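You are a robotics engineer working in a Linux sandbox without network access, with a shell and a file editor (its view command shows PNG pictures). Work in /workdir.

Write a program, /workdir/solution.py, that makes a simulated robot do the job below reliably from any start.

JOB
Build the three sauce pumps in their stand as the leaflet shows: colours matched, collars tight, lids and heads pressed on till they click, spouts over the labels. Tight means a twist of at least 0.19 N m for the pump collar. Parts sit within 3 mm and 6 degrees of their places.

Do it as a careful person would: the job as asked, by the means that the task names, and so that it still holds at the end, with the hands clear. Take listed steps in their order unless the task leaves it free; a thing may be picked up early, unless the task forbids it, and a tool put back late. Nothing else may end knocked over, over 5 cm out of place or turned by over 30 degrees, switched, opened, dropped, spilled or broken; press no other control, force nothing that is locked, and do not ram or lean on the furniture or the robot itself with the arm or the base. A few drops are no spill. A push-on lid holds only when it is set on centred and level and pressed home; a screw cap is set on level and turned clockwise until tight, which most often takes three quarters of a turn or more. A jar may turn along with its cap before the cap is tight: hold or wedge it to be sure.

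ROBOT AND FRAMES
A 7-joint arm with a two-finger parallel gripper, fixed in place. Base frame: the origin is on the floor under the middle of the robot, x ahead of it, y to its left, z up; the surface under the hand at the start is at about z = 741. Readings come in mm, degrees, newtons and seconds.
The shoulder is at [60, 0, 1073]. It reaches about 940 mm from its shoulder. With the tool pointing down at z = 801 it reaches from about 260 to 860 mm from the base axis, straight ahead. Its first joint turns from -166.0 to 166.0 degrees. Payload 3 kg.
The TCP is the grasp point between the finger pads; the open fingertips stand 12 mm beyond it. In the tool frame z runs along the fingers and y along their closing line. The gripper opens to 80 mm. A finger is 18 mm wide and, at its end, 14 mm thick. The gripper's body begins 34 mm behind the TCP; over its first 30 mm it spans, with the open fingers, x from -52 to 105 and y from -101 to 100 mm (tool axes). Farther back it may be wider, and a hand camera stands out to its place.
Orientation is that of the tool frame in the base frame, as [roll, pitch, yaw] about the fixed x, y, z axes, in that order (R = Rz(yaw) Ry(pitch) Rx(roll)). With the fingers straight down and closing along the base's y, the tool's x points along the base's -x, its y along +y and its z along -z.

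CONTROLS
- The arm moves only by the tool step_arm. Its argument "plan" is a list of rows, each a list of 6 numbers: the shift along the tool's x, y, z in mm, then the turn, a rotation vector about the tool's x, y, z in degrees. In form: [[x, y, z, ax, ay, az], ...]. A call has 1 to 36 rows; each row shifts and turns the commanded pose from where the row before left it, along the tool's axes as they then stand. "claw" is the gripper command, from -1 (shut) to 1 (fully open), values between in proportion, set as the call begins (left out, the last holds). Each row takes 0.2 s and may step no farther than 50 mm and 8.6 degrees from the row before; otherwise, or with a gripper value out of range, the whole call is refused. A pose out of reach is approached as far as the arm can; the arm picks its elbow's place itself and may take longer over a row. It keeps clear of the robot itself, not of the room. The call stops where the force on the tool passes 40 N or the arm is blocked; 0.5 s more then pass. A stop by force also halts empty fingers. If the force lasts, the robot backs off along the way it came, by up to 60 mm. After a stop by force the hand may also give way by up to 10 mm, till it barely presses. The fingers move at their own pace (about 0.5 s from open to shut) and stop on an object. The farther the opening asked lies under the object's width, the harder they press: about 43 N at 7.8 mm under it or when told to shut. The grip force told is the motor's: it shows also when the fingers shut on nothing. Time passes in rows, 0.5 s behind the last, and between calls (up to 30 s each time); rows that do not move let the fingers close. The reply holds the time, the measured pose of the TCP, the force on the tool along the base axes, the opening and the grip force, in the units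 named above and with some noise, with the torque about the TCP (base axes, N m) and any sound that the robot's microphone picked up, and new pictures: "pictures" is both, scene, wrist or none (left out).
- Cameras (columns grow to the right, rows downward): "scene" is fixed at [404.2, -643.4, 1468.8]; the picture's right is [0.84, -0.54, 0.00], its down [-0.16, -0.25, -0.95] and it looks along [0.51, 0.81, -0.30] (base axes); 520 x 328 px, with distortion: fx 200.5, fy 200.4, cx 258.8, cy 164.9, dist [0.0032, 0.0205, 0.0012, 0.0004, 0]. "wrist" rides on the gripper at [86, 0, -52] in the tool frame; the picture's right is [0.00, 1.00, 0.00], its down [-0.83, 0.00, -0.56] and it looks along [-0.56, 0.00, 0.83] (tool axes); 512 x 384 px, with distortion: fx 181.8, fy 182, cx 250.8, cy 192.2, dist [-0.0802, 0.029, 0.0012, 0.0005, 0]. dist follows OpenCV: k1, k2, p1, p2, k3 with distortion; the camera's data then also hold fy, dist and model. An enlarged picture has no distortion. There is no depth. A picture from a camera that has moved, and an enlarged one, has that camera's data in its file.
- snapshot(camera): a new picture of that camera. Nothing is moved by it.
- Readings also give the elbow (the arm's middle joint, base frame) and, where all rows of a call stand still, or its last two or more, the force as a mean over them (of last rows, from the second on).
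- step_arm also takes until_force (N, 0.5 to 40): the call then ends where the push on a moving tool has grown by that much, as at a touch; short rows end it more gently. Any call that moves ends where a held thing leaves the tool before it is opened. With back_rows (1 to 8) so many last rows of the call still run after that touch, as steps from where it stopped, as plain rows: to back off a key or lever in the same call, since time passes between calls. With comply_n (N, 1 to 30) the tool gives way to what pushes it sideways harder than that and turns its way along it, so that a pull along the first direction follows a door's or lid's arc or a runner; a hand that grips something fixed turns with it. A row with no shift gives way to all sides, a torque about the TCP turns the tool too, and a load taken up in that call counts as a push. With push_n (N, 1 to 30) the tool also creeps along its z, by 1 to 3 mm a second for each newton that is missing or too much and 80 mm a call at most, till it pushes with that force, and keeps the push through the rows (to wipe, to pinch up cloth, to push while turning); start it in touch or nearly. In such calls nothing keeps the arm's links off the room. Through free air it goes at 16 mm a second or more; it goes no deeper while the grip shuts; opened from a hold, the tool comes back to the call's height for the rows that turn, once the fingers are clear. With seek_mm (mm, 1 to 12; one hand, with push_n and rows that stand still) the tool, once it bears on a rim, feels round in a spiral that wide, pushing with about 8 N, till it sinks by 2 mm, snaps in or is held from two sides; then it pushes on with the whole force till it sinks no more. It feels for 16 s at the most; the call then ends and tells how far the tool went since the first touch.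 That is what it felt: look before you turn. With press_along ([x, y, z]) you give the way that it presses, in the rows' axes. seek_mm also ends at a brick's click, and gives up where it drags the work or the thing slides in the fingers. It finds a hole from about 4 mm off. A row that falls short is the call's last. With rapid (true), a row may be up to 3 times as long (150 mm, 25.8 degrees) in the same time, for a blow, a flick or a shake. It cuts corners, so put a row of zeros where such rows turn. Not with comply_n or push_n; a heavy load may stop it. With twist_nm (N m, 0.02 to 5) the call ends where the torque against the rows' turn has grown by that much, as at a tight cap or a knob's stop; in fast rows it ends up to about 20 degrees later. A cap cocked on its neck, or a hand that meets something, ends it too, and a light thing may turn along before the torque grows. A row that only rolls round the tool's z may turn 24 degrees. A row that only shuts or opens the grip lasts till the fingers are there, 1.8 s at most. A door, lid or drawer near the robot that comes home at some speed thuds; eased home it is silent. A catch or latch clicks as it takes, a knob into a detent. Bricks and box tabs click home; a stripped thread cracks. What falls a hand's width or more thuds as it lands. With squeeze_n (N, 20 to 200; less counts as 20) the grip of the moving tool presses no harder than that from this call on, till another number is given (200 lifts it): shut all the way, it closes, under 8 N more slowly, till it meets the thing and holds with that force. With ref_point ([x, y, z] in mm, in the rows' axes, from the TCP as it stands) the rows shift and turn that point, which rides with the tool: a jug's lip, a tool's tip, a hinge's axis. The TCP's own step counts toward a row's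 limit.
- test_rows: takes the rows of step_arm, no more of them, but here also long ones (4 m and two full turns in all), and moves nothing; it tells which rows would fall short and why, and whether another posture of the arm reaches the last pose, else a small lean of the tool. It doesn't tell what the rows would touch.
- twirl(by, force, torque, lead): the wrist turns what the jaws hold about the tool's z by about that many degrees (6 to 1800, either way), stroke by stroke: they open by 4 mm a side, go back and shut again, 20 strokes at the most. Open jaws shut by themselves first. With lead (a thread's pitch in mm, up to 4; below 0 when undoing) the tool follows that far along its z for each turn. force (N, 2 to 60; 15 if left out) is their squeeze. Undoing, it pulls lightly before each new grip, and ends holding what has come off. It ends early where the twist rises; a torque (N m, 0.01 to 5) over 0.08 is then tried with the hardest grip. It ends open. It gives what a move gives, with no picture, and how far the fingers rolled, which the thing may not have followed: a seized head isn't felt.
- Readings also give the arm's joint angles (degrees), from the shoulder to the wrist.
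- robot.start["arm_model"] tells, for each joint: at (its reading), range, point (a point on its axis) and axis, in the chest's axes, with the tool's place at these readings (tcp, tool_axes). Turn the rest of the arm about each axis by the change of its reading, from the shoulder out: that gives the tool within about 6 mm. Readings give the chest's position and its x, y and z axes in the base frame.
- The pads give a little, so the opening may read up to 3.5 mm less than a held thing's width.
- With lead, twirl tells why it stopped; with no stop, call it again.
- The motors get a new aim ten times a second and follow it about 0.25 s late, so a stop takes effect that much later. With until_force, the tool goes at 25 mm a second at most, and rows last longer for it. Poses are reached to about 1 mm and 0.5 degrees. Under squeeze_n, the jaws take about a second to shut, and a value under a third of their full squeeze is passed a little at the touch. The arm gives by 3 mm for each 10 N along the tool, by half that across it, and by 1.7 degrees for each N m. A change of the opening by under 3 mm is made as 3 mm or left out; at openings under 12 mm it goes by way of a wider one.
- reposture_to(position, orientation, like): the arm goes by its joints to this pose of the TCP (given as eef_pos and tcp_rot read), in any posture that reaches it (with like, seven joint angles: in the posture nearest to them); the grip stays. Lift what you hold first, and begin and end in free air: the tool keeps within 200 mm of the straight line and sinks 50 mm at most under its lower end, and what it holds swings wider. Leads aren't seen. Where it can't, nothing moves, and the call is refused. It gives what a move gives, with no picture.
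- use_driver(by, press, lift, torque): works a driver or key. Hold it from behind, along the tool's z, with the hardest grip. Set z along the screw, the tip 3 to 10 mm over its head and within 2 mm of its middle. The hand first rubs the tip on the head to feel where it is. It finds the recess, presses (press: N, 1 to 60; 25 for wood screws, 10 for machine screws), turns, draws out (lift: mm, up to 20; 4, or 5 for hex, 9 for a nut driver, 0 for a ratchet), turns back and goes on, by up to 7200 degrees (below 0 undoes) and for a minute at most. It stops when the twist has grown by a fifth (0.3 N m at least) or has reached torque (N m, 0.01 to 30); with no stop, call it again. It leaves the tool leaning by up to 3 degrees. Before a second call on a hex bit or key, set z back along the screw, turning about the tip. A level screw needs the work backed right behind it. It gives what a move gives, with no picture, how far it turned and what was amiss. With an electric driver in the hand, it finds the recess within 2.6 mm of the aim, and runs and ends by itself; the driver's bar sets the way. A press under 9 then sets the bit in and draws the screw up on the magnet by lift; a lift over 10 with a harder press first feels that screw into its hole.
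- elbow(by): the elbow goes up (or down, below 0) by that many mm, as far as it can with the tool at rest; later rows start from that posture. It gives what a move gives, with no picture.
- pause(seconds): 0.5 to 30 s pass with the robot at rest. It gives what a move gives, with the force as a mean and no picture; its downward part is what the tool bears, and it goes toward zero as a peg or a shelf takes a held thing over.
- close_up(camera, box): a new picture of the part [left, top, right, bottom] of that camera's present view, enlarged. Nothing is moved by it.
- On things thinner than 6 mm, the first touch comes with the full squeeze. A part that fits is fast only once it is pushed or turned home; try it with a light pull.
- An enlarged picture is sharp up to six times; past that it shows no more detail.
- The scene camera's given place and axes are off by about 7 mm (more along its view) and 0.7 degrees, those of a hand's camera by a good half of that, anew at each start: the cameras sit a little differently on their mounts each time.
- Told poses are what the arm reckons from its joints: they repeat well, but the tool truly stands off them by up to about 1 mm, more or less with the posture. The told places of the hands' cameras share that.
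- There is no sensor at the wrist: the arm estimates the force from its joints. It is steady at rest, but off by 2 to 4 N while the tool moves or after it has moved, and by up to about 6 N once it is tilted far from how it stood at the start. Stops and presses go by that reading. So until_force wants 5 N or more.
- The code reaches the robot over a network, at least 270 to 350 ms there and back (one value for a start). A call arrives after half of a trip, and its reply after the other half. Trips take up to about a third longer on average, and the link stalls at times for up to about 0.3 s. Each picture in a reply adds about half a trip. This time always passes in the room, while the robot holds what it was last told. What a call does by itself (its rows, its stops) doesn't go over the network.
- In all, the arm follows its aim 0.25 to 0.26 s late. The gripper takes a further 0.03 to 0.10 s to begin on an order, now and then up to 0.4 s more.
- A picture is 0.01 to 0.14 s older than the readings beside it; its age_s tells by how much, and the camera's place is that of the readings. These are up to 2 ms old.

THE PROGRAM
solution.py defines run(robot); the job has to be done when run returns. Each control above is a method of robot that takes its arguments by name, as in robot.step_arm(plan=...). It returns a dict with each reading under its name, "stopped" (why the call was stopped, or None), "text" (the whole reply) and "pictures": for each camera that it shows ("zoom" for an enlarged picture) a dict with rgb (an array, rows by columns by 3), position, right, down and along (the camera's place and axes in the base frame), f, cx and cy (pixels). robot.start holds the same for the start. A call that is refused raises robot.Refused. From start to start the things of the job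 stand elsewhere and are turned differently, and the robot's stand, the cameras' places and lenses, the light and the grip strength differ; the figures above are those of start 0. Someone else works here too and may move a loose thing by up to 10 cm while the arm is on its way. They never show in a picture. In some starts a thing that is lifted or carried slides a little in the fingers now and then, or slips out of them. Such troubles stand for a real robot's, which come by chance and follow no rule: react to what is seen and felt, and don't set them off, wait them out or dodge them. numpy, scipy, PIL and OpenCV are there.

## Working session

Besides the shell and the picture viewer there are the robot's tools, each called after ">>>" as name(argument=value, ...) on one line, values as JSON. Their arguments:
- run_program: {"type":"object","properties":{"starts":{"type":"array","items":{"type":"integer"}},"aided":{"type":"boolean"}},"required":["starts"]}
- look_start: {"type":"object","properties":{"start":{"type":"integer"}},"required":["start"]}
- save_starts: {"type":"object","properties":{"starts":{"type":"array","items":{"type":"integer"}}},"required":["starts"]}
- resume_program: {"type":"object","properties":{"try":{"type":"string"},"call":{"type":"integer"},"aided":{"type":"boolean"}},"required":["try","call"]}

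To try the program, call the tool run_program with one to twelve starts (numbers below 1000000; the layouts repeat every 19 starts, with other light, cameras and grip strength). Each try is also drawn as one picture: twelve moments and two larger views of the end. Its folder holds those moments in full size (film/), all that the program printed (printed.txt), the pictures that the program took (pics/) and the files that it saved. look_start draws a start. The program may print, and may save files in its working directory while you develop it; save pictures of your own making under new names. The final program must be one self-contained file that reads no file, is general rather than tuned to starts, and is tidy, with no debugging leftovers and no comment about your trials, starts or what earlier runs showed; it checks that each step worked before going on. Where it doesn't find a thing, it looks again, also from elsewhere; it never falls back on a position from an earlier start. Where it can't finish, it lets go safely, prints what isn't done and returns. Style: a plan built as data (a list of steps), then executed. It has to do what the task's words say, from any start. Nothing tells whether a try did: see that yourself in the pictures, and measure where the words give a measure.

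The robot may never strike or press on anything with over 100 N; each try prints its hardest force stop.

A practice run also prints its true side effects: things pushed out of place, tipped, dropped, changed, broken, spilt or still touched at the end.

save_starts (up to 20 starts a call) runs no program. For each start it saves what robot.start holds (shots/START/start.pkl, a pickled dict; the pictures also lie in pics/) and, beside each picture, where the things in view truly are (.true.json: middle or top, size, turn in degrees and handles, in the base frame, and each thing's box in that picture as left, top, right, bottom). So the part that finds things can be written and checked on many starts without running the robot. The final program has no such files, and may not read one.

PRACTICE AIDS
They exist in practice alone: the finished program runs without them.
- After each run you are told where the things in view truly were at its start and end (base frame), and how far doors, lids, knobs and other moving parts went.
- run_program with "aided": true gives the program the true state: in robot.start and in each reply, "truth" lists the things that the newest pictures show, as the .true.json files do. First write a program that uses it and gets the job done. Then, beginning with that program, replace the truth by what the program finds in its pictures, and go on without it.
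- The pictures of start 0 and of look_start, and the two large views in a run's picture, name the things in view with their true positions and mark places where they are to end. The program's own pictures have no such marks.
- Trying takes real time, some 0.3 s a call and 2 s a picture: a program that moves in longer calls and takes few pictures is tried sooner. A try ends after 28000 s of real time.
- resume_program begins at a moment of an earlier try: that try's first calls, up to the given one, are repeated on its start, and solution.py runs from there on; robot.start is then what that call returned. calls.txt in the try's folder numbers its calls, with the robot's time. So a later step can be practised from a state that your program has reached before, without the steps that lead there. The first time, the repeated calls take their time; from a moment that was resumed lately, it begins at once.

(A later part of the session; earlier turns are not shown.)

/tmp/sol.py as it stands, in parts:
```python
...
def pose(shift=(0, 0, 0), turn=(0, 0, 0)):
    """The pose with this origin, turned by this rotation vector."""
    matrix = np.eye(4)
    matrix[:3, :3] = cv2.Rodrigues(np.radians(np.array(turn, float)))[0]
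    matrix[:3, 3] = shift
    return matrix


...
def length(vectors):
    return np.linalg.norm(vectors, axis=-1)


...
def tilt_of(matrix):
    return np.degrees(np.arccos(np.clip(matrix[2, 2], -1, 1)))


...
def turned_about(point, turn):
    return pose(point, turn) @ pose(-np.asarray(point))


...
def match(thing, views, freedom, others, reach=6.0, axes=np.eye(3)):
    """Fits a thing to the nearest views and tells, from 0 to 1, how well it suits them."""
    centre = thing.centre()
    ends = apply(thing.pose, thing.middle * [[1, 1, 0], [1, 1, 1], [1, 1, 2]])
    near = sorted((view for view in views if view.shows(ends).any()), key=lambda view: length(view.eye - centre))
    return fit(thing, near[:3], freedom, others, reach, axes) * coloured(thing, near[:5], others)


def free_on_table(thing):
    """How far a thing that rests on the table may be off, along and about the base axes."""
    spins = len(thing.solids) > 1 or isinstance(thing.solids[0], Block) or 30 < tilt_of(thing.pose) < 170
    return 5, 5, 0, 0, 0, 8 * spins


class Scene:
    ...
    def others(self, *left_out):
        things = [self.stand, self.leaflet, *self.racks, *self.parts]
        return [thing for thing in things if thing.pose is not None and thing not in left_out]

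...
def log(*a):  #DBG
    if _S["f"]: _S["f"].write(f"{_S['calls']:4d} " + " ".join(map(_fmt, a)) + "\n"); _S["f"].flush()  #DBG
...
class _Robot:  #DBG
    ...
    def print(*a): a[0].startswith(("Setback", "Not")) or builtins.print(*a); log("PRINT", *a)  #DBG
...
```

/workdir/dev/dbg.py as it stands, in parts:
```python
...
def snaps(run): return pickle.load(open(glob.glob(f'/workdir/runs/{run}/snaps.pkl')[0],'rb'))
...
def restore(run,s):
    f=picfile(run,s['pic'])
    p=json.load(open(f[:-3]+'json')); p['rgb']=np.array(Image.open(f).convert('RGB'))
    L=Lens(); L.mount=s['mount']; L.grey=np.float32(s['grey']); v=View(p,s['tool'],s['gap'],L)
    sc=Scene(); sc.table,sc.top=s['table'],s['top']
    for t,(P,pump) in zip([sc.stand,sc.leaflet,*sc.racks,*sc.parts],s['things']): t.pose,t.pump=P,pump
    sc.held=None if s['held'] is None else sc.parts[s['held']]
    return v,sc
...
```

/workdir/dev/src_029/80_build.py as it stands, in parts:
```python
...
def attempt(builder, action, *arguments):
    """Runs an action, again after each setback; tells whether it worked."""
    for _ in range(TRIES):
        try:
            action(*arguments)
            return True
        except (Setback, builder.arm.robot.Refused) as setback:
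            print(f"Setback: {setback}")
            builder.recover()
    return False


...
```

View /workdir/v/a.png

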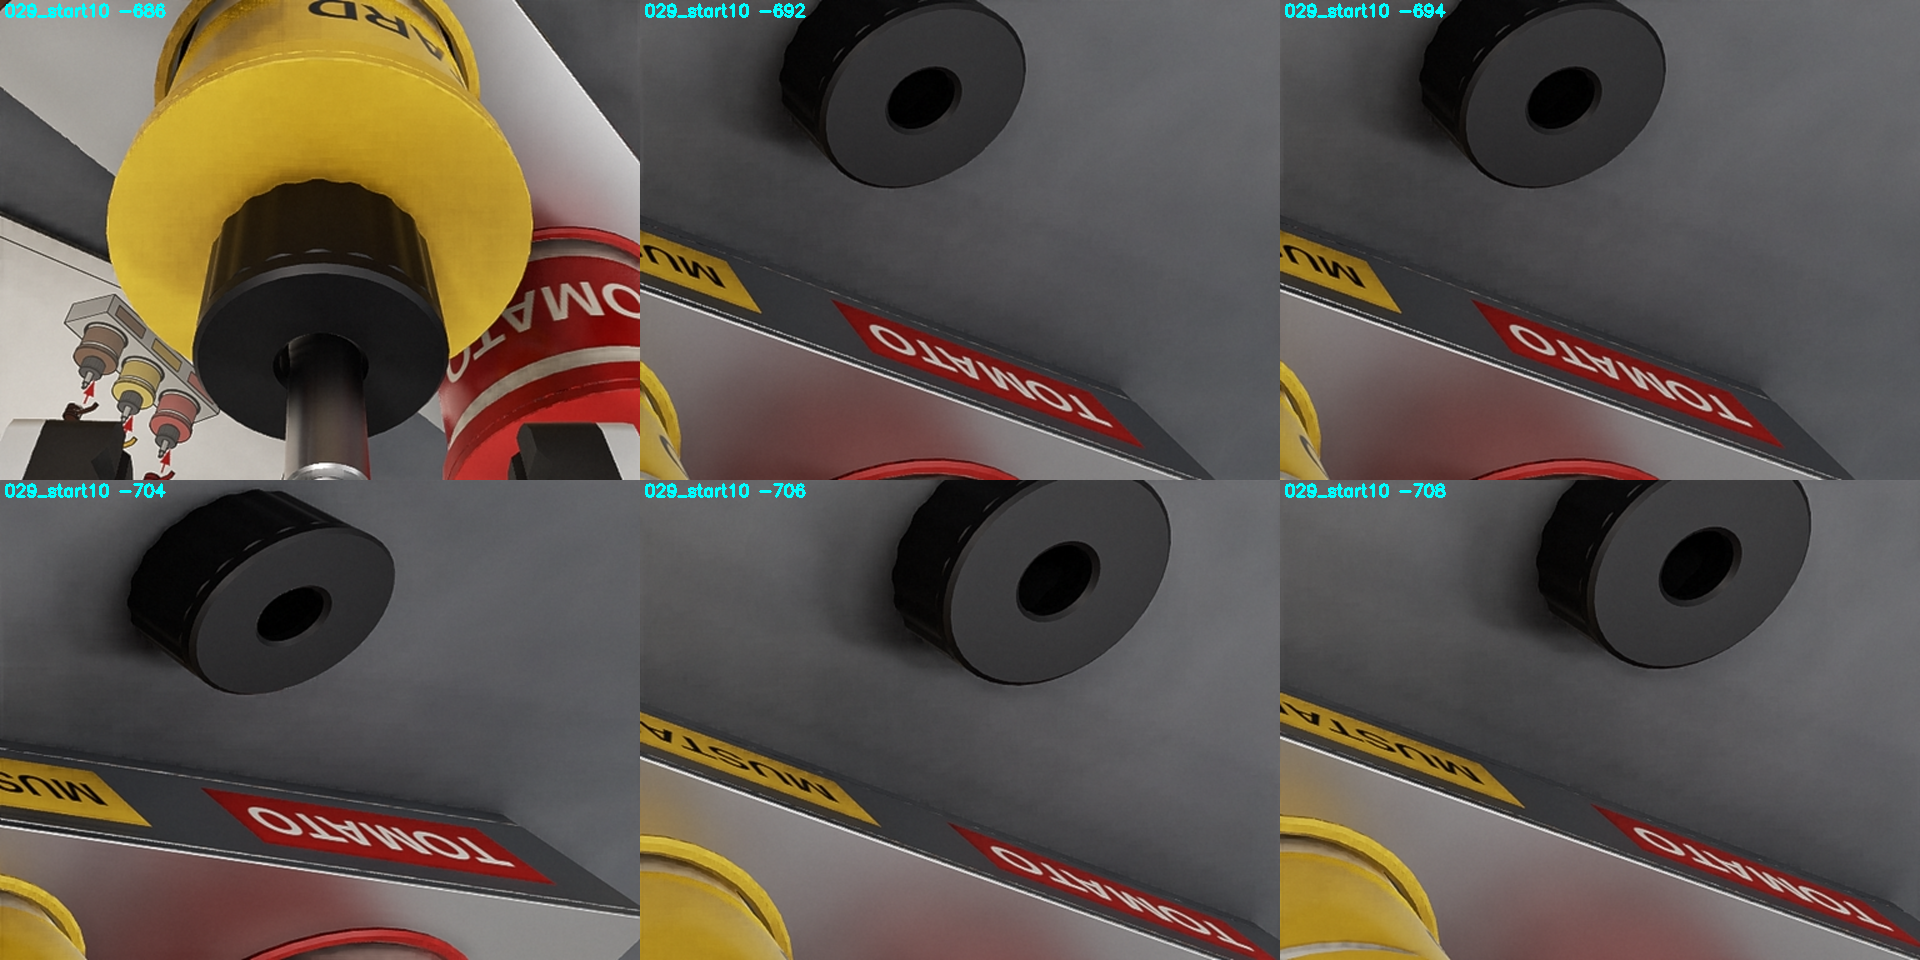

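View /workdir/runs/029_start10/film.png

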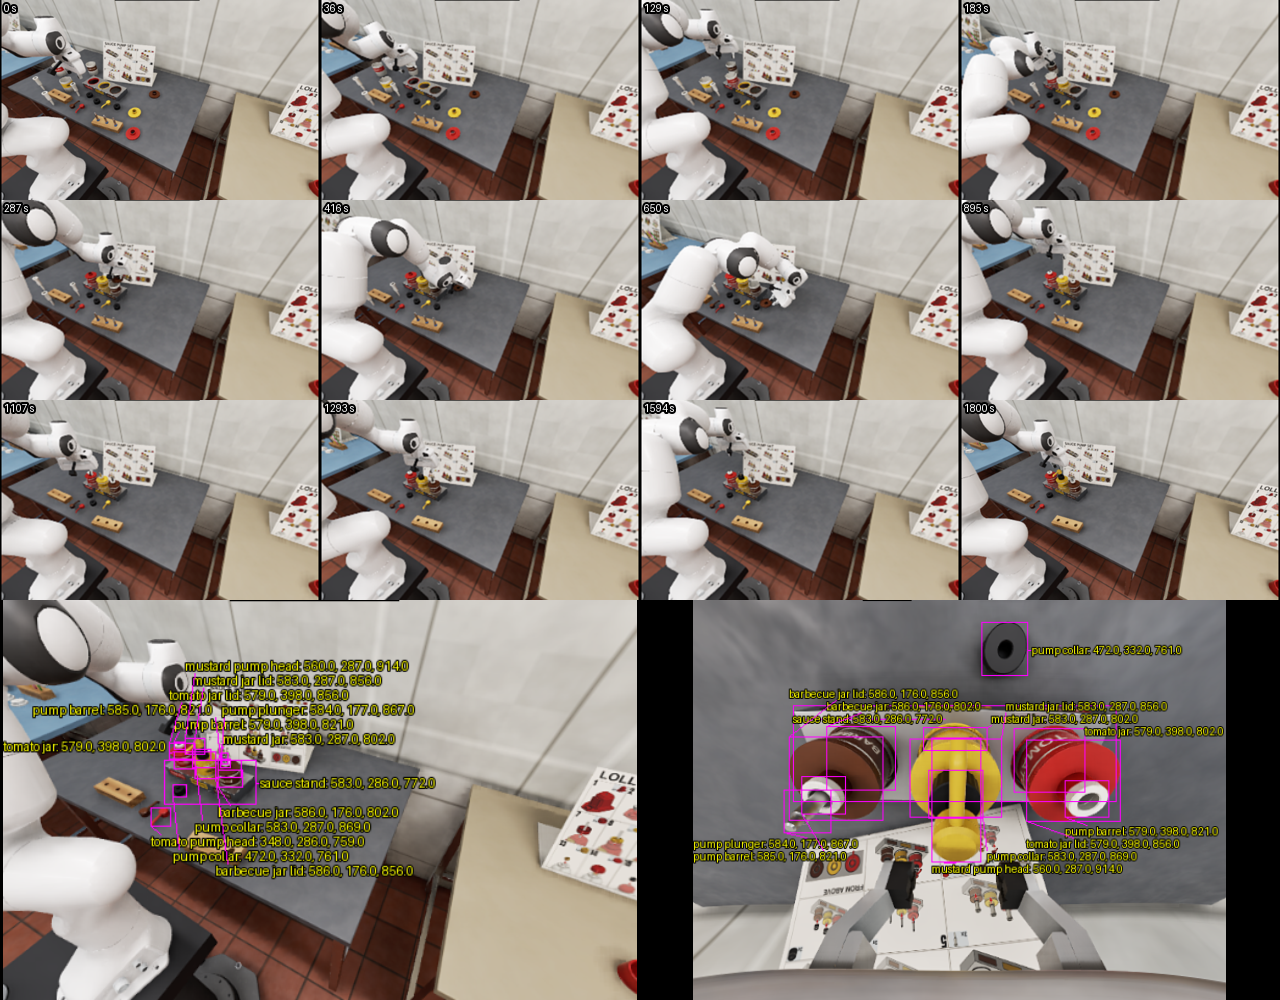

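```bash
cd /workdir; d=runs/029_start4; grep -n "STEP\|PRINT" $d/log.txt | cut -c1-120 | awk -F: '{print $2":"$3}' | tr '\n' ';' | sed 's/STEP//g;s/PRINT//g;s/Setback://g' | cut -c1-2200
```

```text
  39  install tomato jar tomato:;  58  install mustard jar mustard:;  76  install barbecue jar barbecue:;  87  FAULT drop barbecue jar 8 [309.7 693.2 880.4]:;  89   the held thing left the tool; 128   the barbecue jar needs a new grip; 148  install tomato lid tomato:; 166  install mustard lid mustard:; 185  install barbecue lid barbecue:; 196  FAULT drop barbecue lid 4 [626.9 270.3 878.9]:; 198   the held thing left the tool; 221  install barrel tomato:; 239  install barrel mustard:; 251  FAULT drop barrel 9 [217.1 496.8 888.2]:; 253   the held thing left the tool; 275  install barrel barbecue:; 293  install plunger tomato:; 304  FAULT drop plunger 7 [424.0 260.1 888.4]:; 306   the held thing left the tool; 389   the plunger needs a new grip; 411   the plunger doesn't sit right; 439  blocker tomato head:; 532   the plunger needs a new grip; 572   the plunger needs a new grip; 594   the plunger doesn't sit right; 595  install plunger mustard:; 615  install plunger barbecue:; 635  install plunger tomato:; 649  install collar tomato:; 668  tighten collar tomato:; 730  install collar mustard:; 742  FAULT drop collar 6 [512.6 451.4 925.0]:; 744   the held thing left the tool; 831   the collar needs a new grip; 852   the collar needs a new grip; 910  tighten collar mustard:; 972   the collar doesn't get tight;1034   the collar doesn't get tight;1091   the mustard pump is not where it was;1152   the collar doesn't get tight;1213   the collar doesn't get tight;1274   the collar doesn't get tight;1275  install collar barbecue:;1294  tighten collar barbecue:;1356  tighten collar mustard:;1419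   the collar doesn't get tight;1480   the collar doesn't get tight;1540   the collar doesn't get tight;1602   the mustard pump is not where it was;1658   the mustard pump is not where it was;1719   the collar doesn't get tight;1720  install barbecue head barbecue:;1741  install tomato head tomato:;1766  aim_spout tomato head tomato:;1779  aim_spout barbecue head barbecue:;1783  Not done: tighten of the mustard collar;1783  Not done: install of the mustard head;1783  Not done: aim_spout of the mustard head;
```

```bash
cd /workdir; d=runs/029_start4; awk '$1>=800 && $1<=930' $d/log.txt | grep -v "true [mtb]\|true pump [bp]\|>" | cut -c1-140 | head -90
```

```text
 800 grip 44 0.58 [5.3 -0.1 -6.3] [-0.53 -0.07 0.36] [-0.35 0.59 0.00]
 807 verify 0.49 0.15 [219.8 370.4 757.7] 0.00
 808 verify 0.47 0.20 [214.3 356.0 757.7] 180.00
 809 verify 0.44 0.20 [213.8 351.5 757.7] 0.00
 810 verify 0.40 0.20 [128.4 235.5 757.7] 180.00
 811 verify 0.38 0.09 [119.2 260.4 757.7] 0.00
 815 verify 0.51 0.21 [215.2 352.3 757.7] 0.00
 816 verify 0.44 0.18 [221.5 371.6 757.7] 0.00
 817 verify 0.43 0.18 [215.7 356.9 757.7] 180.00
 818 verify 0.38 0.19 [225.2 358.1 757.7] 0.00
 819 verify 0.37 0.12 [203.3 341.8 757.7] 0.00
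 823 verify 0.46 0.23 [211.5 356.2 757.7] 0.00
 824 verify 0.44 0.19 [216.6 356.0 757.7] 180.00
 825 verify 0.41 0.18 [218.1 373.9 757.7] 0.00
 826 verify 0.38 0.13 [205.6 347.4 757.7] 180.00
 827 verify 0.35 0.12 [196.4 357.5 757.7] 180.00
 830 verify 0.95 0.90 [211.2 355.7 766.1] 90.06
 831 verify 0.82 0.96 [211.2 355.8 765.9] 90.17
 831 PRINT Setback: the collar needs a new grip
 832 grasp 29.03 25.00 1 [381.5 65.9 766.0 54.2 19.5 -14.0]
 835 confirm True [204.9 366.0 766.0] [0.04 -0.53] 90.17
 837 confirm True [204.5 366.8 766.0] [-0.39 0.76] 90.17
 841 closed 40.50 [1.4 0.90 0.30]
 843 grip 44 0.63 [-18.9 0.1 8.4] [0.07 0.09 -0.26] [0.03 -1.5 -0.00]
 843 spot [202.9 365.8 750.0] 15.00 [391.5 68.0 770.1 72.1 -49.9 16.4]
 846 grip 44 0.66 [-19.5 -0.2 8.0] [-0.58 -0.35 -0.48] [0.85 -1.2 -0.02]
 852 confirm True [203.0 362.4 745.2] [-2.6 -1.2] 0.00
 852 PRINT Setback: the collar needs a new grip
 853 grasp 0.00 25.00 1 [389.6 68.4 766.2 -0.0 0.0 -0.0]
 857 confirm True [203.2 361.8 745.2] [0.20 -0.56] 0.00
 859 confirm True [203.3 362.1 745.2] [0.11 0.26] 0.00
 862 closed 41.00 [1.6 -0.1 -0.9]
 864 grip 44 0.71 [0.5 0.2 20.9] [0.27 -0.03 -0.32] [-0.05 -0.32 0.06]
 866 grip 44 0.75 [0.2 0.2 21.1] [-0.29 -0.01 0.24] [-0.09 -0.26 -0.02]
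 866 pump mustard lid 0.82 [0.34 0.81 -0.64] 94.41
 866 pump barrel 0.86 [0.47 -0.88 0.02] 15.65 0.00
 866 pump plunger 0.87 [0.53 -0.08 -0.04] 71.57 0.29
 869 lower 0 0 False [0.35 0.52 0.88] [0.30 0.00 -0.60]
 871 lower 0 0 True [0.5 0.0 26.2] [0.80 -0.60 -0.80]
 874 lower 1 0 True [0.4 -0.1 26.0] [1.5 -0.8 -0.6]
 877 lower -1 0 True [0.6 -0.1 26.1] [1.1 -0.50 0.70]
 880 lower 0 1 True [0.1 0.4 26.1] [1.5 -1.2 -1.4]
 883 lower 0 -1 True [0.0 0.6 25.9] [2.1 -0.4 -0.1]
 886 lower 2 0 True [-0.3 0.1 25.8] [1.6 -0.8 0.3]
 889 lower -2 0 True [-0.1 0.2 26.0] [2.5 -0.2 -1.2]
 892 lower 1.30 1.30 True [0.5 -0.2 25.9] [1.6 -0.8 -0.1]
 895 lower 1.30 -1.30 True [-0.0 0.1 25.9] [0.70 -0.30 0.40]
 898 lower -1.30 -1.30 True [0.0 -0.4 25.7] [0.80 -0.50 1.3]
 901 lower -1.30 1.30 True [-0.1 -0.3 25.8] [0.3 0.4 -1.5]
 904 lower 3 0 True [-0.1 0.5 25.8] [0.90 -0.60 -0.30]
 907 lower -3 0 True [0.0 0.4 25.8] [0.50 -0.10 -0.70]
 910 STEP tighten collar mustard
 913 pump mustard lid 0.86 [-0.20 -0.21 0.42] 94.83
 913 pump plunger 0.62 [0.28 -0.04 0.11] 72.11 1.51
 913 pump collar 0.35 [0.3 -2.1 -2.7] 111.68 0.27
 915 closed 41.80
 921 twist 885.50 [1.6 -1.6 14.1] [0.08 0.11 0.12] -0.09 0.10
 926 pump mustard lid 0.83 [-0.28 -0.07 -0.02] 94.81
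 926 pump plunger 0.25 [-0.21 0.16 -0.06] 72.02 0.54
 926 pump collar 0.31 [1.5 -1.4 1.1] 115.51 0.14
 928 closed 42.00
```

```bash
cd /workdir/dev; cat src/40_search.py
```

```text
# ---------------------------------------------------------------- searching

# The level circles (radius, height) by which an upright thing is spotted.
RIMS = {
    "stand": [(43, 46), (39, 46)], "jar": [(38, 95), (35, 95)], "lid": [(41.4, 8), (12.5, 24)],
    "barrel": [(16, 112), (8.8, 112)], "collar": [(21, 24), (7.3, 25)], "head": [(15, 19)],
}
GRID = 2.0
SURE = 0.45


def roundness(views, grid, rims):
    """How well the pictures show these level circles round each point of a grid."""
    total, weight = 0.0, 0.05
    for radius, height in rims:
        cells = int(radius / GRID) + 3
        y, x = GRID * np.mgrid[-cells:cells + 1, -cells:cells + 1]
        ring = np.exp(-0.5 * (np.hypot(x, y) - radius) ** 2)
        ring = ring / ring.sum() * np.exp(2j * np.arctan2(y, x))
        points = grid + height * UP
        for view in views:
            steep = unit(view.eye - points[::6, ::6])[..., 2]
            trust = cv2.resize(view.shows(points[::6, ::6]) * (steep > 0.35) * steep ** 2, grid.shape[1::-1])
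            flat = sample(view.smooth, view.pixels(points))
            gx, gy = cv2.Sobel(flat, -1, 1, 0), cv2.Sobel(flat, -1, 0, 1)
            xx, xy, yy = ((one * other) @ np.ones(3, np.float32) for one, other in ((gx, gx), (gx, gy), (gy, gy)))
            norm = xx + yy + 50 ** 2
            total = total + trust * (cv2.filter2D((xx - yy) / norm, -1, ring.real)
                                     + cv2.filter2D(2 * xy / norm, -1, ring.imag))
            weight = weight + trust
    return total / weight


def likeness(thing, views, turn, places, budget=64, core=np.inf):
    """How well the colours suit the thing, turned so, at each of these places: its paints on its
    faces and not just beside them. Only faces within core of the vertical through its place count."""
    points, normals = apply(turn, thing.points), thing.normals @ turn[:3, :3].T
    usable = np.isin(thing.paints, list(PAINTS)) & (normals[:, 2] > -0.3) & (length(points[:, :2]) < core)
    usable &= ((thing.points - thing.middle * UP) * thing.normals).sum(1) > -4
    chosen = np.random.default_rng(0).permutation(np.flatnonzero(usable))[:budget]
    points, normals, paints = points[chosen], normals[chosen], thing.paints[chosen]
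    total, weight = np.zeros(len(places)), np.full(len(places), 0.1)
    for view in views if len(chosen) else ():
        centres = places + points.mean(0)
        sight = unit(view.eye - centres)
        seen = view.shows(centres) & (sight[:, 2] > 0.4)
        facing, spots = sight[seen] @ normals.T, places[seen, None] + points
        front, rim = np.clip(facing - 0.1, 0, 1), np.abs(facing) < 0.4
        inside = (front * view.painted(spots, paints)).sum(1) / (front.sum(1) + 1e-6)
        beside = (rim * view.painted(spots + 6 * normals, paints)).sum(1) / (rim.sum(1) + 1e-6)
        trust = sight[seen, 2] ** 2 * np.minimum(1, 10 * front.mean(1))
        total[seen] += trust * (inside - 0.7 * beside)
        weight[seen] += trust
    return total / weight


def peaks(places, scores, apart, count):
    """The indices of the best places that lie at least so far apart."""
    left, best = np.flatnonzero(scores > 0.1), []
    while len(left) and len(best) < count:
        best.append(left[np.argmax(scores[left])])
        left = left[length((places[left] - places[best[-1]])[:, :2]) >= apart]
    return best


def best_of(rated):
    """The best of these pairs of a score and a finding."""
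    return max(rated, key=lambda entry: entry[0], default=(0, None))


def best_turns(thing, views, places):
    """For each place, the turn about the vertical that suits the colours best, and how well."""
    angles = np.arange(0, 360, min(10, 300 / thing.radius))
    table = np.array([likeness(thing, views, pose(turn=angle * UP), places) for angle in angles])
    return angles[table.argmax(0)], table.max(0)


def guesses_by_rim(thing, views, places, round_scores, count):
    """Likely poses of an upright thing, from the roundness at these places and from its colours."""
    order = np.argsort(-round_scores)[:6000]
    order = order[peaks(places[order], round_scores[order], 8, 150)]
    places = places[order]
    core = RIMS[thing.kind][0][0] + 1
    scores = round_scores[order] * (0.4 + likeness(thing, views, np.eye(4), places, core=core))
    places = places[peaks(places, scores, 12, count)]
    angles = best_turns(thing, views, places)[0] if len(thing.solids) > 1 else 0 * places[:, 0]
    return [pose(place, angle * UP) for place, angle in zip(places, angles)]


def guesses_by_paint(thing, views, places, count):
    """Likely poses of an upright thing, from its colours alone."""
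    for budget, keep in ((8, 3000), (48, 400)):
        places = places[np.argsort(-likeness(thing, views, np.eye(4), places, budget, 28))[:keep]]
    angles, scores = best_turns(thing, views, places)
    return [pose(places[index], angles[index] * UP) for index in peaks(places, scores, 12, count)]


def patchiness(views, places, paints, inner, outer):
    """How well these paints fill a circle of the inner radius round each place, and end before the outer one."""
    total, weight = 0.0, 0.3
    for view in views:
        within, beyond = (view.painted((places[:, None] + radius * RING)[:, :, None], paints).any(2).mean(1)
                          for radius in (inner, outer))
        total, weight = total + view.shows(places) * within * (1 - beyond), weight + view.shows(places)
    return total / weight


def guesses_lying(thing, views, others, places, table, count):
    """Likely poses of a thing that may lie in any way over the table, its painted piece near one of these places."""
    paints = [paint for paint in PAINTS if paint in thing.paints]
    core = RIMS.get(thing.kind, [[9]])[0][0] + 1
    piece = thing.points[np.isin(thing.paints, paints) & (length(thing.points[:, :2]) < core)]
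    middle, halves = piece.mean(0), np.ptp(piece, axis=0)[1:] / 2
    radius, bare = length(halves), [view.without(others) for view in views]
    places = places[sum(view.shows(places) * (view.painted(places[:, None], paints).any(1) - 0.4) for view in bare) > 0.7]
    patch, guesses = (paints, 0.7 * halves.min(), radius + 5), []
    for place in places[peaks(places, patchiness(bare, places, *patch), radius + 10, count)]:
        near = place + lattice(*[np.linspace(-1, 1, 15) * (0.6 * radius + 8)] * 3)
        near = near[near[:, 2] > table + 5]
        near = near[np.argsort(-patchiness(views, near, *patch))[:int(25 * radius)]]
        for tilt in range(0, 181, 30):
            angles = np.linspace(0, 360, 1 + int(radius * np.sin(np.radians(tilt))), endpoint=False)
            turns = [pose(turn=tilt * heading(angle)) @ pose(turn=spin * UP) @ pose(-middle)
                     for angle in angles for spin in range(0, 360, 30 if thing.kind == "head" else 360)]
            gaps = np.array([near[:, 2] + apply(turn, thing.points)[:, 2].min() - table for turn in turns])
            scores = np.array([likeness(thing, views, turn, near, 32) for turn in turns]) - (gaps < -5) - 0.1 * (gaps > 5)
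            best = np.argsort(-scores.max(1))[:8 if tilt == 90 else 3]
            guesses += [pose(near[scores[index].argmax()]) @ turns[index] for index in best]
    return guesses


def coloured(thing, views, others):
    """How fully, from 0 to 1, a thing shows each of its paints in the view that shows that paint best."""
    points, normals = thing.shell(), thing.normals @ thing.pose[:3, :3].T
    hits = {paint: [[]] for paint in PAINTS if paint in thing.paints}
    for view in views:
        seen = np.isin(thing.paints, list(hits)) & ((unit(view.eye - points) * normals).sum(1) > 0.2)
        seen[seen] = view.shows(points[seen], [thing, *others])
        painted = view.painted(points[seen], thing.paints[seen])
        for paint in hits:
            hits[paint].append(painted[thing.paints[seen] == paint])
    usual = {"jar": 0.55, "plunger": 0.3}.get(thing.kind, 0.9)
    return min(1.0, *(max((np.sum(own) + 0.4) / (len(own) + 2) for own in seen) / usual if max(map(len, seen)) > 2 else 0.6
                      for seen in hits.values()))


def right_end_up(thing, view):
    """Whether a head that stands on either end shows its dark socket just if it is taken to be upside down."""
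    if thing.kind != "head" or abs(thing.pose[2, 2]) < 0.9:
        return True
    top = thing.pose @ pose(2 * thing.middle * UP * (thing.pose[2, 2] > 0))
    middle, rim = (sample(view.smooth, view.pixels(apply(top, radius * RING))[None]).mean() for radius in (1.5, 8))
    return (middle < 0.85 * rim) == (thing.pose[2, 2] < 0)


def polish(thing, views, freedom, others):
    """Fits a thing closely from many poses round its own, and leaves it in the best."""
    best = 0, thing.pose
    for step in np.random.default_rng(0).normal(size=(24, 6)) * np.linspace(0, 0.6, 24)[:, None] * freedom:
        thing.pose = pose(step[:3]) @ turned_about(apply(best[1], thing.middle), step[3:]) @ best[1]
        best = best_of([best, (fit(thing, views, freedom, others, 2), thing.pose)])
    thing.pose = best[1]


def settled(thing, at, table):
    """The pose into which a thing would sink from this one on the bare table."""
    points, turns = apply(at, thing.points), lattice(range(-24, 25), range(-24, 25), [0])
    middle = points.mean(0)
    heights = ((middle - points) @ Rotation.from_rotvec(turns, degrees=True).as_matrix()[:, Z].T).max(0)
    best = np.argmin(heights + 0.05 * length(turns))
    return raised(turned_about(middle, turns[best]) @ at, table + heights[best] - middle[2])


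def match(thing, views, freedom, others, reach=6.0, axes=np.eye(3)):
    """Fits a thing to the nearest views and tells, from 0 to 1, how well it suits them."""
    centre = thing.centre()
    ends = apply(thing.pose, thing.middle * [[1, 1, 0], [1, 1, 1], [1, 1, 2]])
    near = sorted((view for view in views if view.shows(ends).any()), key=lambda view: length(view.eye - centre))
    return fit(thing, near[:3], freedom, others, reach, axes) * coloured(thing, near[:5], others)


def free_on_table(thing):
    """How far a thing that rests on the table may be off, along and about the base axes."""
    spins = len(thing.solids) > 1 or isinstance(thing.solids[0], Block) or 30 < tilt_of(thing.pose) < 170
    return 5, 5, 0, 0, 0, 8 * spins


class Scene:
    """What is known of the things on the table, of its height and of the outline of its top."""

    def __init__(self):
        self.stand, self.leaflet = Thing("stand"), Thing("leaflet")
        self.racks = [Thing("rack"), Thing("rack")]
        self.parts = [Thing(kind, sauce if kind in ("jar", "lid", "head") else None)
                      for kind in ("jar", "lid", "barrel", "plunger", "collar", "head") for sauce in SAUCES]
        self.table, self.top, self.misses = None, None, 0

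    def others(self, *left_out):
        things = [self.stand, self.leaflet, *self.racks, *self.parts]
        return [thing for thing in things if thing.pose is not None and thing not in left_out]

    def fitted(self, kind, sauce):
        """The thing of this kind that is in this sauce's pump, or None."""
        if kind == "stand":
            return self.stand
        return next((part for part in self.parts if part.kind == kind and part.pump == sauce), None)

    def grid(self, centre, half_sizes, step=GRID):
        """Points on the table round a centre, in rows along the stand."""
        x, y = np.meshgrid(*(np.arange(-half, half + step, step) for half in half_sizes))
        yaw = 0 if self.stand.pose is None else bearing(self.stand.pose[:, 0])
        return apply(pose((*centre[:2], self.table), yaw * UP), np.dstack([x, y, 0 * x]))

    def whole_table(self, step=GRID):
        return self.grid(self.stand.centre(), (640, 480), step)

    def on_table(self, points, margin=0.0):
        sides = unit(np.roll(self.top, -1, 0) - self.top)[:, ::-1] * [-1, 1]
        return (points[..., :2] @ sides.T - (self.top * sides).sum(1)).min(-1) > margin

    def find_stand(self, view):
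        """Looks for the stand's middle ring in one view, at any height near the table's usual one."""
        self.table, self.stand.pose, found = TABLE_ABOUT, None, []
        grid = self.grid(view.tool[:3, 3], (380, 380))
        for rise in np.arange(-24, 25, 8):
            scores = roundness([view], grid + rise * UP, RIMS["stand"]).ravel()
            for guess in guesses_by_rim(self.stand, [view], (grid + rise * UP).reshape(-1, 3), scores, 2):
                self.stand.pose = guess
                quality = match(self.stand, [view], (8, 8, 8, 0, 0, 3), ())
                rings = apply(self.stand.pose, lattice([-RING_PITCH, 0, RING_PITCH], [0], [47]))
                found.append((quality * view.shows(rings).mean(), self.stand.pose))
        quality, best = best_of(found)
        self.stand.pose = best if quality > SURE else None
        return quality > SURE

    def find_table_top(self, views):
        """Takes the table top as the hull of the grey patch on which the stand is."""
        grid = self.grid(self.stand.centre(), (800, 600), 8)
        grey = sum(view.shows(grid) * (view.painted(grid[..., None, :], ["table"])[..., 0] - 0.6) for view in views)
        grey = cv2.morphologyEx(np.uint8(grey > 0), cv2.MORPH_OPEN, np.ones((3, 3)))
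        _, labels, stats, _ = cv2.connectedComponentsWithStats(grey)
        beside = np.unique(labels[(length(grid - self.stand.centre()) < 270) & (grey > 0)])
        patch = np.isin(labels, beside[stats[beside, cv2.CC_STAT_AREA] > 40])
        self.top = cv2.convexHull(np.float32(grid[patch if patch.any() else labels == 0][:, :2]))[:, 0]

    def find_leaflet(self, views):
        """Looks near the stand for the white board's foot and sides."""
        board = self.leaflet.solids[0]
        foot, sides = np.linspace(-200, 200, 16), np.linspace(10, 120, 5)
        inner = apply(board.at, np.vstack([lattice(foot, [7], [0]), lattice([-203, 203], sides, [0])]))
        outer = np.vstack([lattice(foot, [-8], [0]), apply(board.at, lattice([-221, 221], sides, [0]))])
        places = self.grid(self.stand.centre(), (300, 400), 8).reshape(-1, 3)
        places = places[length(places[:, :2]) > length(self.stand.centre()[:2])]
        edge = sum(view.painted(places[:, None] + lattice([-12, 12], [-12, 12], [0]), ["white"]).std(1)
                   * view.shows(places) for view in views)
        places, found = places[np.argsort(-edge)[:600]], []
        for angle in bearing(self.stand.centre()) - 90 + np.arange(-60, 61, 2):
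            inside, outside = (places[:, None] + apply(pose(turn=angle * UP), points) for points in (inner, outer))
            scores = sum(view.shows(places) * (1.0 * view.painted(inside, ["white"])
                                               - view.painted(outside, ["white"])).mean(1) for view in views)
            found.append((scores.max(), pose(places[scores.argmax()], angle * UP)))
        self.leaflet.pose = best_of(found)[1]
        if fit(self.leaflet, views, (8, 8, 0, 0, 0, 2), reach=10) < 0.4:
            self.leaflet.pose = None

    def guesses(self, thing, views, grid, rims, count):
        """Poses worth trying for a thing that stands upright somewhere on the grid."""
        free = self.on_table(grid, -80 * (1 + self.misses)) & self.vacant(thing, grid) & (length(grid[..., :2]) < 1020)
        if thing.kind in RIMS:
            guesses = guesses_by_rim(thing, views, grid[free], rims[free], count)
        else:
            guesses = guesses_by_paint(thing, views, grid[::2, ::2][free[::2, ::2]], count)
        if thing.kind in ("plunger", "barrel"):
            guesses += [hole for hole in self.holes() if length(grid - hole[:3, 3]).min() < 10]
        return guesses

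    def holes(self):
        return [rack.pose @ pose((x, 0, 5.5)) for rack in self.racks if rack.pose is not None for x in (-60, 0, 60)]

    def vacant(self, thing, places):
        """Which of the places have no other thing on them; a place in a rack's hole is a little raised."""
        sunk = places[..., 2].min() > self.table + 3
        points = self.cloud(self.others(thing, *(self.racks if sunk else ())), self.stand.centre(), 2000)
        tree = cKDTree(points[:, :2])
        room = 5 if thing.kind in ("barrel", "plunger") else 14
        return tree.query(places[..., :2], distance_upper_bound=room)[0] > room

    @staticmethod
    def cloud(things, centre, radius):
        """The surface points of these things within a radius."""
        points = [thing.shell() for thing in things if length(thing.centre() - centre) < radius + thing.radius]
        points = np.concatenate(points + [np.zeros((0, 3))])
        return points[length(points - centre) < radius]

    def credit(self, thing, at):
        """How far this pose of a thing can be believed: not if it sinks into the table or is that of another
        known thing, and less if nothing bears it."""
        centre, gap = apply(at, thing.middle), apply(at, thing.points)[:, 2].min() - self.table
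        if gap < -5 or any(other.kind == thing.kind and length(other.centre() - centre) < 15 for other in self.others(thing)):
            return 0.0
        return 1.0 if gap < 5 or room_round(thing, at, self.cloud(self.others(thing), centre, 90)) < 7 else 0.75

    def rate(self, thing, views, guesses, freedom=None):
        """Fits the thing from each guess; gives (quality, pose), best first."""
        trial, others, rated = copy.copy(thing), self.others(thing), []
        reach = 16 if thing.kind == "rack" else 9 if freedom else 6
        for trial.pose in guesses:
            quality = match(trial, views, freedom or free_on_table(trial), others, reach)
            rated.append((quality * self.credit(thing, trial.pose), trial.pose))
        return sorted(rated, key=lambda entry: -entry[0])

    def guesses_fallen(self, thing, views, grid, count):
        """Poses worth trying for a thing that lies on the grid, or leans or lies on another thing there."""
        places = grid[self.on_table(grid, -30 * (1 + self.misses))]
        places = (places[:, None] + np.outer(np.arange(8, 165, 6), UP)).reshape(-1, 3)
        props, board = (cKDTree(self.cloud(things, self.stand.centre(), 2000)).query(places, distance_upper_bound=60)[0]
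                        for things in (self.others(thing, self.leaflet), self.others(self.stand, *self.racks, *self.parts)))
        places = places[((props < thing.radius) | (places[:, 2] < self.table + 50)) & (board > 7)]
        views = [view.unshaded() if "black" in thing.paints else view for view in views]
        return guesses_lying(thing, views, self.others(thing), places, self.table, count)

    def find(self, things, views, grid):
        """Looks on the grid for these things, standing upright; returns those that it found."""
        found, rims, rated = [], {}, {}
        for thing in things:
            if thing.kind in RIMS and thing.kind not in rims:
                rims[thing.kind] = roundness(views, grid, RIMS[thing.kind])
            if str(thing) not in rated or thing.kind == "rack":
                count = 3 + 4 * sum(str(other) == str(thing) for other in things)
                rated[str(thing)] = self.rate(thing, views, self.guesses(thing, views, grid, rims.get(thing.kind), count))
            thing.quality, best = next((entry for entry in rated[str(thing)] if self.vacant(thing, entry[1][:3, 3])),
                                       (0, None))
            thing.rated = rated[str(thing)]  #DBG
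            if thing.quality > SURE:
                thing.pose = best
                found.append(thing)
        return found
```

```bash
cd /workdir/dev; cat src/30_view.py; python dbg.py 029_start4 831 837 843 852 859 866
```

```text
# ---------------------------------------------------------------- pictures

# Ranges of hue, saturation and brightness, with the table top taken as a grey of brightness 1.
PAINTS = {
    "tomato": ((-15, 7), (0.3, 1), (0.35, 9)),
    "mustard": ((37, 65), (0.38, 1), (0.6, 9)),
    "barbecue": ((8, 28), (0.2, 1), (0.15, 1.5)),
    "wood": ((26, 42), (0.3, 0.85), (0.45, 9)),
    "blue": ((190, 270), (0.14, 1), (0.25, 9)),
    "white": ((-90, 270), (0, 0.27), (1.2, 9)),
    "black": ((-90, 270), (0, 0.4), (0, 0.85)),
    "table": ((-90, 270), (0, 0.13), (0.6, 1.35)),
}

# What else may pass for a paint in light or shade.
ALIKE = {"barbecue": ["barbecue", "tomato", "wood"], "white": ["white", "plain"], "black": ["black", "plain"]}


def camera_of(picture):
    camera = pose(picture["position"])
    camera[:3, :3] = Rotation.from_matrix(np.array([picture[axis] for axis in ("right", "down", "along")]).T).as_matrix()
    return camera


class Lens:
    """What all pictures of a run share: the camera's error on its mount and the table's colour."""

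    def __init__(self):
        self.mount, self.grey = np.eye(4), np.full(3, 100, np.float32)

    def balance(self, views):
        """Takes the usual dull colour in these views as the table's."""
        colours = np.vstack([view.smooth[:view.size[1] * 3 // 5].reshape(-1, 3) for view in views])
        top = colours.max(1)
        dull = colours[(colours.min(1) > 0.68 * top) & (top > 45) & (top < 175)]
        self.grey = np.median(dull if len(dull) else colours, 0)
        for view in views:
            view.paints = self.paints_in(view.smooth)

    def paints_in(self, image):
        """For each pixel, one bit for each paint that it may show."""
        hsv = cv2.cvtColor(image / self.grey, cv2.COLOR_RGB2HSV)
        hsv[..., 0] = wrap(hsv[..., 0] - 90) + 90
        return sum(cv2.inRange(hsv, *zip(*ranges)) & (1 << bit) for bit, ranges in enumerate(PAINTS.values()))


class View:
    """A picture of the wrist camera, with the hand as it stood then."""

    def __init__(self, picture, tool, gap, lens):
        self.tool, self.gap, self.lens = tool, gap, lens
        self.told = camera_of(picture)
        self.focal = np.array([picture["f"], picture.get("fy", picture["f"])])
        self.middle = np.array([picture["cx"], picture["cy"]])
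        self.distortion = np.array(picture.get("dist", np.zeros(5)), float)
        self.rgb = np.asarray(picture["rgb"])
        self.size = np.array(self.rgb.shape[1::-1])
        self.smooth = cv2.GaussianBlur(self.rgb.astype(np.float32), (0, 0), 0.8)
        self.paints = lens.paints_in(self.smooth)

    @property
    def camera(self):
        return self.told @ self.lens.mount

    @property
    def eye(self):
        return self.camera[:3, 3]

    def pixels(self, points):
        local = apply(inverse(self.camera), points)
        x, y = (np.clip(local[..., k] / np.maximum(local[..., 2], 1e-3), -9, 9) for k in (0, 1))
        k1, k2, p1, p2, k3 = self.distortion
        r2 = x * x + y * y
        gain = 1 + r2 * (k1 + r2 * (k2 + r2 * k3)) + 2 * (p1 * y + p2 * x)
        return np.stack([x * gain + p2 * r2, y * gain + p1 * r2], -1) * self.focal + self.middle

    def scale(self, point):
        """Pixels for each mm at this point."""
        return self.focal[0] / max(apply(inverse(self.camera), point)[2], 30)

    def shows(self, points, things=()):
        """Which points lie in the picture, hidden neither by the hand nor by these things."""
        seen = (np.abs(self.pixels(points) - (self.size - 1) / 2) < self.size / 2 - 4).all(-1)
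        back = inverse(self.tool)
        local, eye = apply(back, points), apply(back, self.eye)
        for low, high in hand_boxes(self.gap)[:5]:
            seen &= ~Block(low, high).hides(local, eye)
        for thing in things:
            seen[seen] = ~thing.hides(points[seen], self.eye)
        return seen

    def painted(self, points, paints):
        """Whether the picture shows these paints at these points."""
        bits = np.array([1 << list(PAINTS).index(paint) for paint in paints], np.uint8)
        pixels = np.clip(np.rint(self.pixels(points)), 0, self.size - 1).astype(int)
        return (self.paints[pixels[..., 1], pixels[..., 0]] & bits) > 0

    def unshaded(self):
        """This view, in which shadows no longer pass for black."""
        view = copy.copy(self)
        view.paints = self.lens.paints_in(1.4 * self.smooth)
        return view

    def without(self, things):
        """This view with the paints of these things wiped off."""
        view = copy.copy(self)
        view.paints = self.paints.copy()
        for thing, (bit, paint) in itertools.product(things, enumerate(PAINTS)):
            points = thing.shell()[np.isin(thing.paints, ALIKE.get(paint, paint))]
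            pixels, mask = self.pixels(points[self.shows(points)]).astype(np.int32), np.zeros_like(self.paints)
            for thickness in (cv2.FILLED, 5) if len(pixels) else ():
                cv2.drawContours(mask, [cv2.convexHull(pixels)], 0, 1 << bit, thickness)
            view.paints &= ~mask
        return view

    def outline(self, thing, others, spacing):
        """The visible edge points of a thing, with their pixels and the normals there."""
        points, tangents = thing.edges(self.eye, spacing / self.scale(thing.centre()))
        seen = self.shows(points, [thing, *others])
        points, pixels = points[seen], self.pixels(points[seen])
        along = unit(self.pixels(points + 0.01 * tangents[seen]) - pixels)
        return points, pixels, along[:, ::-1] * [1, -1]


def sample(image, pixels):
    """The image at a two-dimensional array of pixels."""
    return cv2.remap(image, pixels.astype(np.float32), None, cv2.INTER_LINEAR, borderMode=cv2.BORDER_REPLICATE)


def crossings(view, pixels, normals, reach):
    """Where edges cross the normal of each pixel: their offsets, and their strengths from 0 to 1."""
    steps = np.arange(-reach - 2.0, reach + 2.5)
    line = pixels[:, None] + steps[:, None] * normals[:, None]
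    aside = normals[:, None, ::-1] * [1.5, -1.5]
    colour = sum(sample(view.smooth, line + side * aside) for side in (-1, 0, 1)) / 3
    change = length(colour[:, 2:] - colour[:, :-2])
    left, mid, right = change[:, :-2], change[:, 1:-1], change[:, 2:]
    peak = (mid > left) & (mid >= right)
    offsets = steps[2:-2] + peak * 0.5 * (right - left) / np.maximum(2 * mid - left - right, 1e-6)
    sharp = np.maximum(mid - 5, 0)
    return offsets, peak * sharp / (sharp + 20)


def fit(thing, views, freedom, others=(), reach=4.0, axes=np.eye(3), mount_freedom=(0,) * 6):
    """Moves a thing so that its outline lies on the edges within reach (mm) in the views.

    freedom tells how far it may be off along and about the axes; mount_freedom tells the same
    for the camera on its mount. Returns the share of the outline that lies on edges.
    """
    prior = np.array([*freedom, *mount_freedom], float)
    moved = np.zeros(12)
    for share in (1.0, 0.4, 0.0):
        centre, lines = thing.centre(), []
        for view in views:
            points, pixels, normals = view.outline(thing, others, 4)
            if len(points) < 8:
                continue
            span = int(np.clip(max(share * reach, 0.7) * view.scale(centre), 3, 40))
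            pull = np.stack([((view.pixels(points + 0.01 * axis) - pixels) * normals).sum(1) * 100
                             for axis in np.eye(3)], 1)
            back = -view.camera[:3, :3]
            slopes = np.hstack([pull @ axes, np.radians(np.cross(points - centre, pull)) @ axes,
                                pull @ back, np.radians(np.cross(points - view.eye, pull)) @ back])
            near = max(1.2, 0.35 * view.scale(centre))
            lines.append((slopes * prior, span, near, *crossings(view, pixels, normals, span)))
        if not lines:
            return 0.0
        step = np.zeros(12)
        for narrow in np.linspace(0, 1, 8):
            matrix, push, hits = np.eye(12), -moved, []
            for slopes, span, near, offsets, strengths in lines:
                width = (0.6 * span) ** (1 - narrow) * max(0.9, 0.15 * span) ** narrow
                miss = offsets - (slopes @ step)[:, None]
                votes = strengths * np.exp(-0.5 * (miss / width) ** 2)
                weights = 0.5 / (votes.sum(1) + 0.15) / width ** 2
                matrix = matrix + slopes.T @ (slopes * (weights * votes.sum(1))[:, None])
                push = push + slopes.T @ (weights * (votes * offsets).sum(1))
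                hits.append(np.minimum(1, 4 * strengths * (np.abs(miss) < near)).max(1))
            step = np.linalg.solve(matrix, push)
        moved += step
        step *= prior
        thing.pose = pose(axes @ step[:3]) @ turned_about(centre, axes @ step[3:6]) @ thing.pose
        views[0].lens.mount = views[0].lens.mount @ pose(step[6:9], step[9:])
    hits = np.concatenate(hits)
    return hits.sum() / max(25, len(hits))
```

View /workdir/v/a.png

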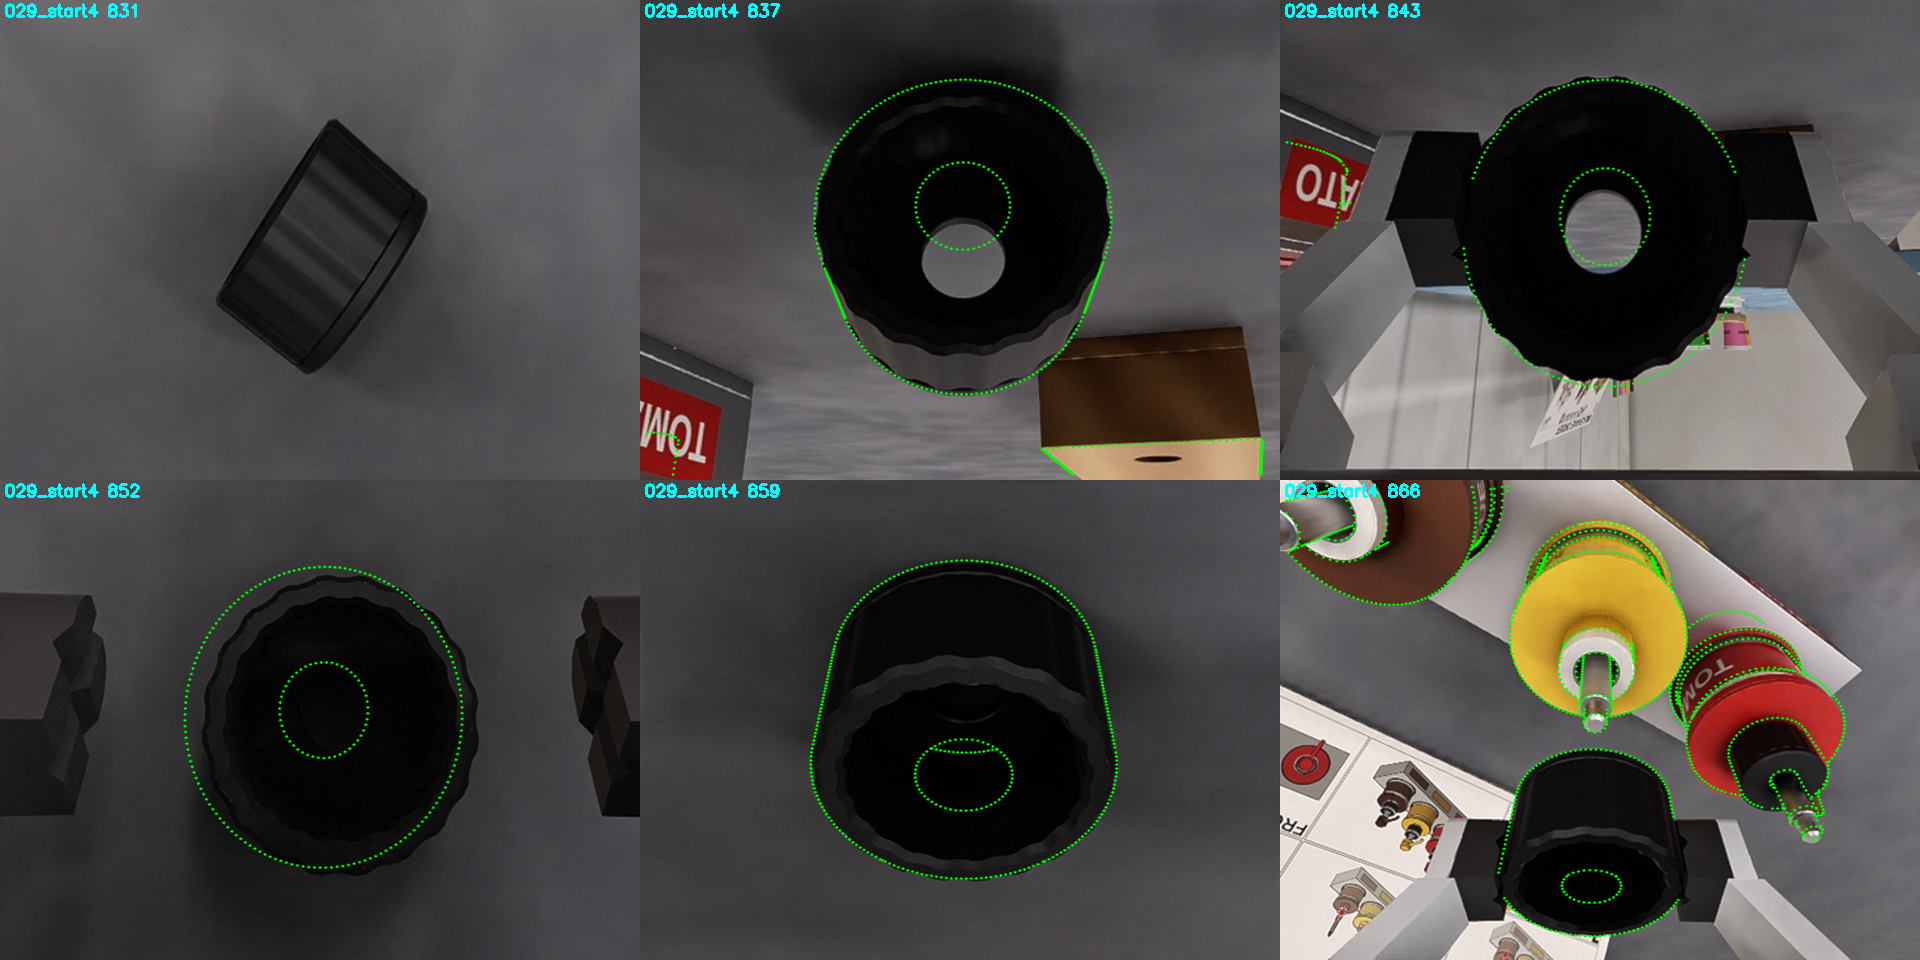

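```bash
cd /workdir/dev; cat > t30.py <<'E'
from dbg import *
import re
for d in sorted(glob.glob('/workdir/runs/02[679]_*')):
    run=d.split('/')[-1]
    if not glob.glob(d+'/snaps.pkl'): continue
    kind=None; out=[]
    S={s['pic']:s for s in snaps(run) if s['tag']=='raw'}
    for l in open(d+'/log.txt'):
        w=l.split()
        if len(w)>2 and w[1]=='STEP': kind='collar' if 'collar' in l else None
        if kind and len(w)>2 and w[1]=='confirm' and w[2]=='True':
            n=int(w[0]); p=np.array([float(x) for x in re.findall(r'\[(.*?)\]',l)[0].split()])
            v,sc=restore(run,S[n])
            cs=[t for t in sc.parts if t.kind=='collar' and t.pose is not None and length(t.pose[:3,3]-p)<12]
            if not cs: continue
            part=cs[0]; q=[]
            for start in (part.pose, part.pose@turned_about(part.middle,(0,180,0))):
                t=copy.copy(part); r=[]
                for reach in (6,1):
                    t.pose=start; r.append(match(t,[v],free_on_table(part),sc.others(part),reach))
                q.append(max(r))
            out.append(f"{n}:{tilt_of(part.pose):.0f}:{q[0]*100:.0f}/{q[1]*100:.0f}" if q[0]-q[1]<0.15 else '.')
    print(run,' '.join(out))
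E
python t30.py; grep -n "collar" src/20_shapes.py
```

```text
026_start0 . . . . . . . .
026_start11 . .
026_start14 . . . . . . 721:89:68/74 723:89:56/56 . 761:90:98/99
026_start15 . .
026_start3 . . . . 444:180:86/78 . . 487:90:95/89
026_start5 . . . . . . 758:90:100/99
026_start7 
026_start8 . . . .
027_start1 . . . .
027_start10 . . . .
027_start12 . . . .
027_start16 . .
027_start2 . . . . . .
027_start4 . .
027_start6 . . . . . . . .
027_start9 . . . .
029_start1 . . . . . .
029_start10 . . . . 776:105:69/55 800:82:48/47 825:106:68/53 871:105:68/54 895:105:69/56
029_start12 . . . . . . 546:180:81/72 548:180:71/58 . 594:90:100/100
029_start16 . . . . .
029_start2 . . . . . . . .
029_start4 . . . . 788:180:82/73 . 835:90:75/68 837:90:65/61 852:0:46/44 857:0:69/79 859:0:76/73 . .
029_start9 . . . . . . . . .
136:        "collar": [(17.3, 0, "black"), (20, 0), (21, 1), (21, 23.8), (19.8, 25), (7.8, 25), (6.7, 23.9, "plain"),
```

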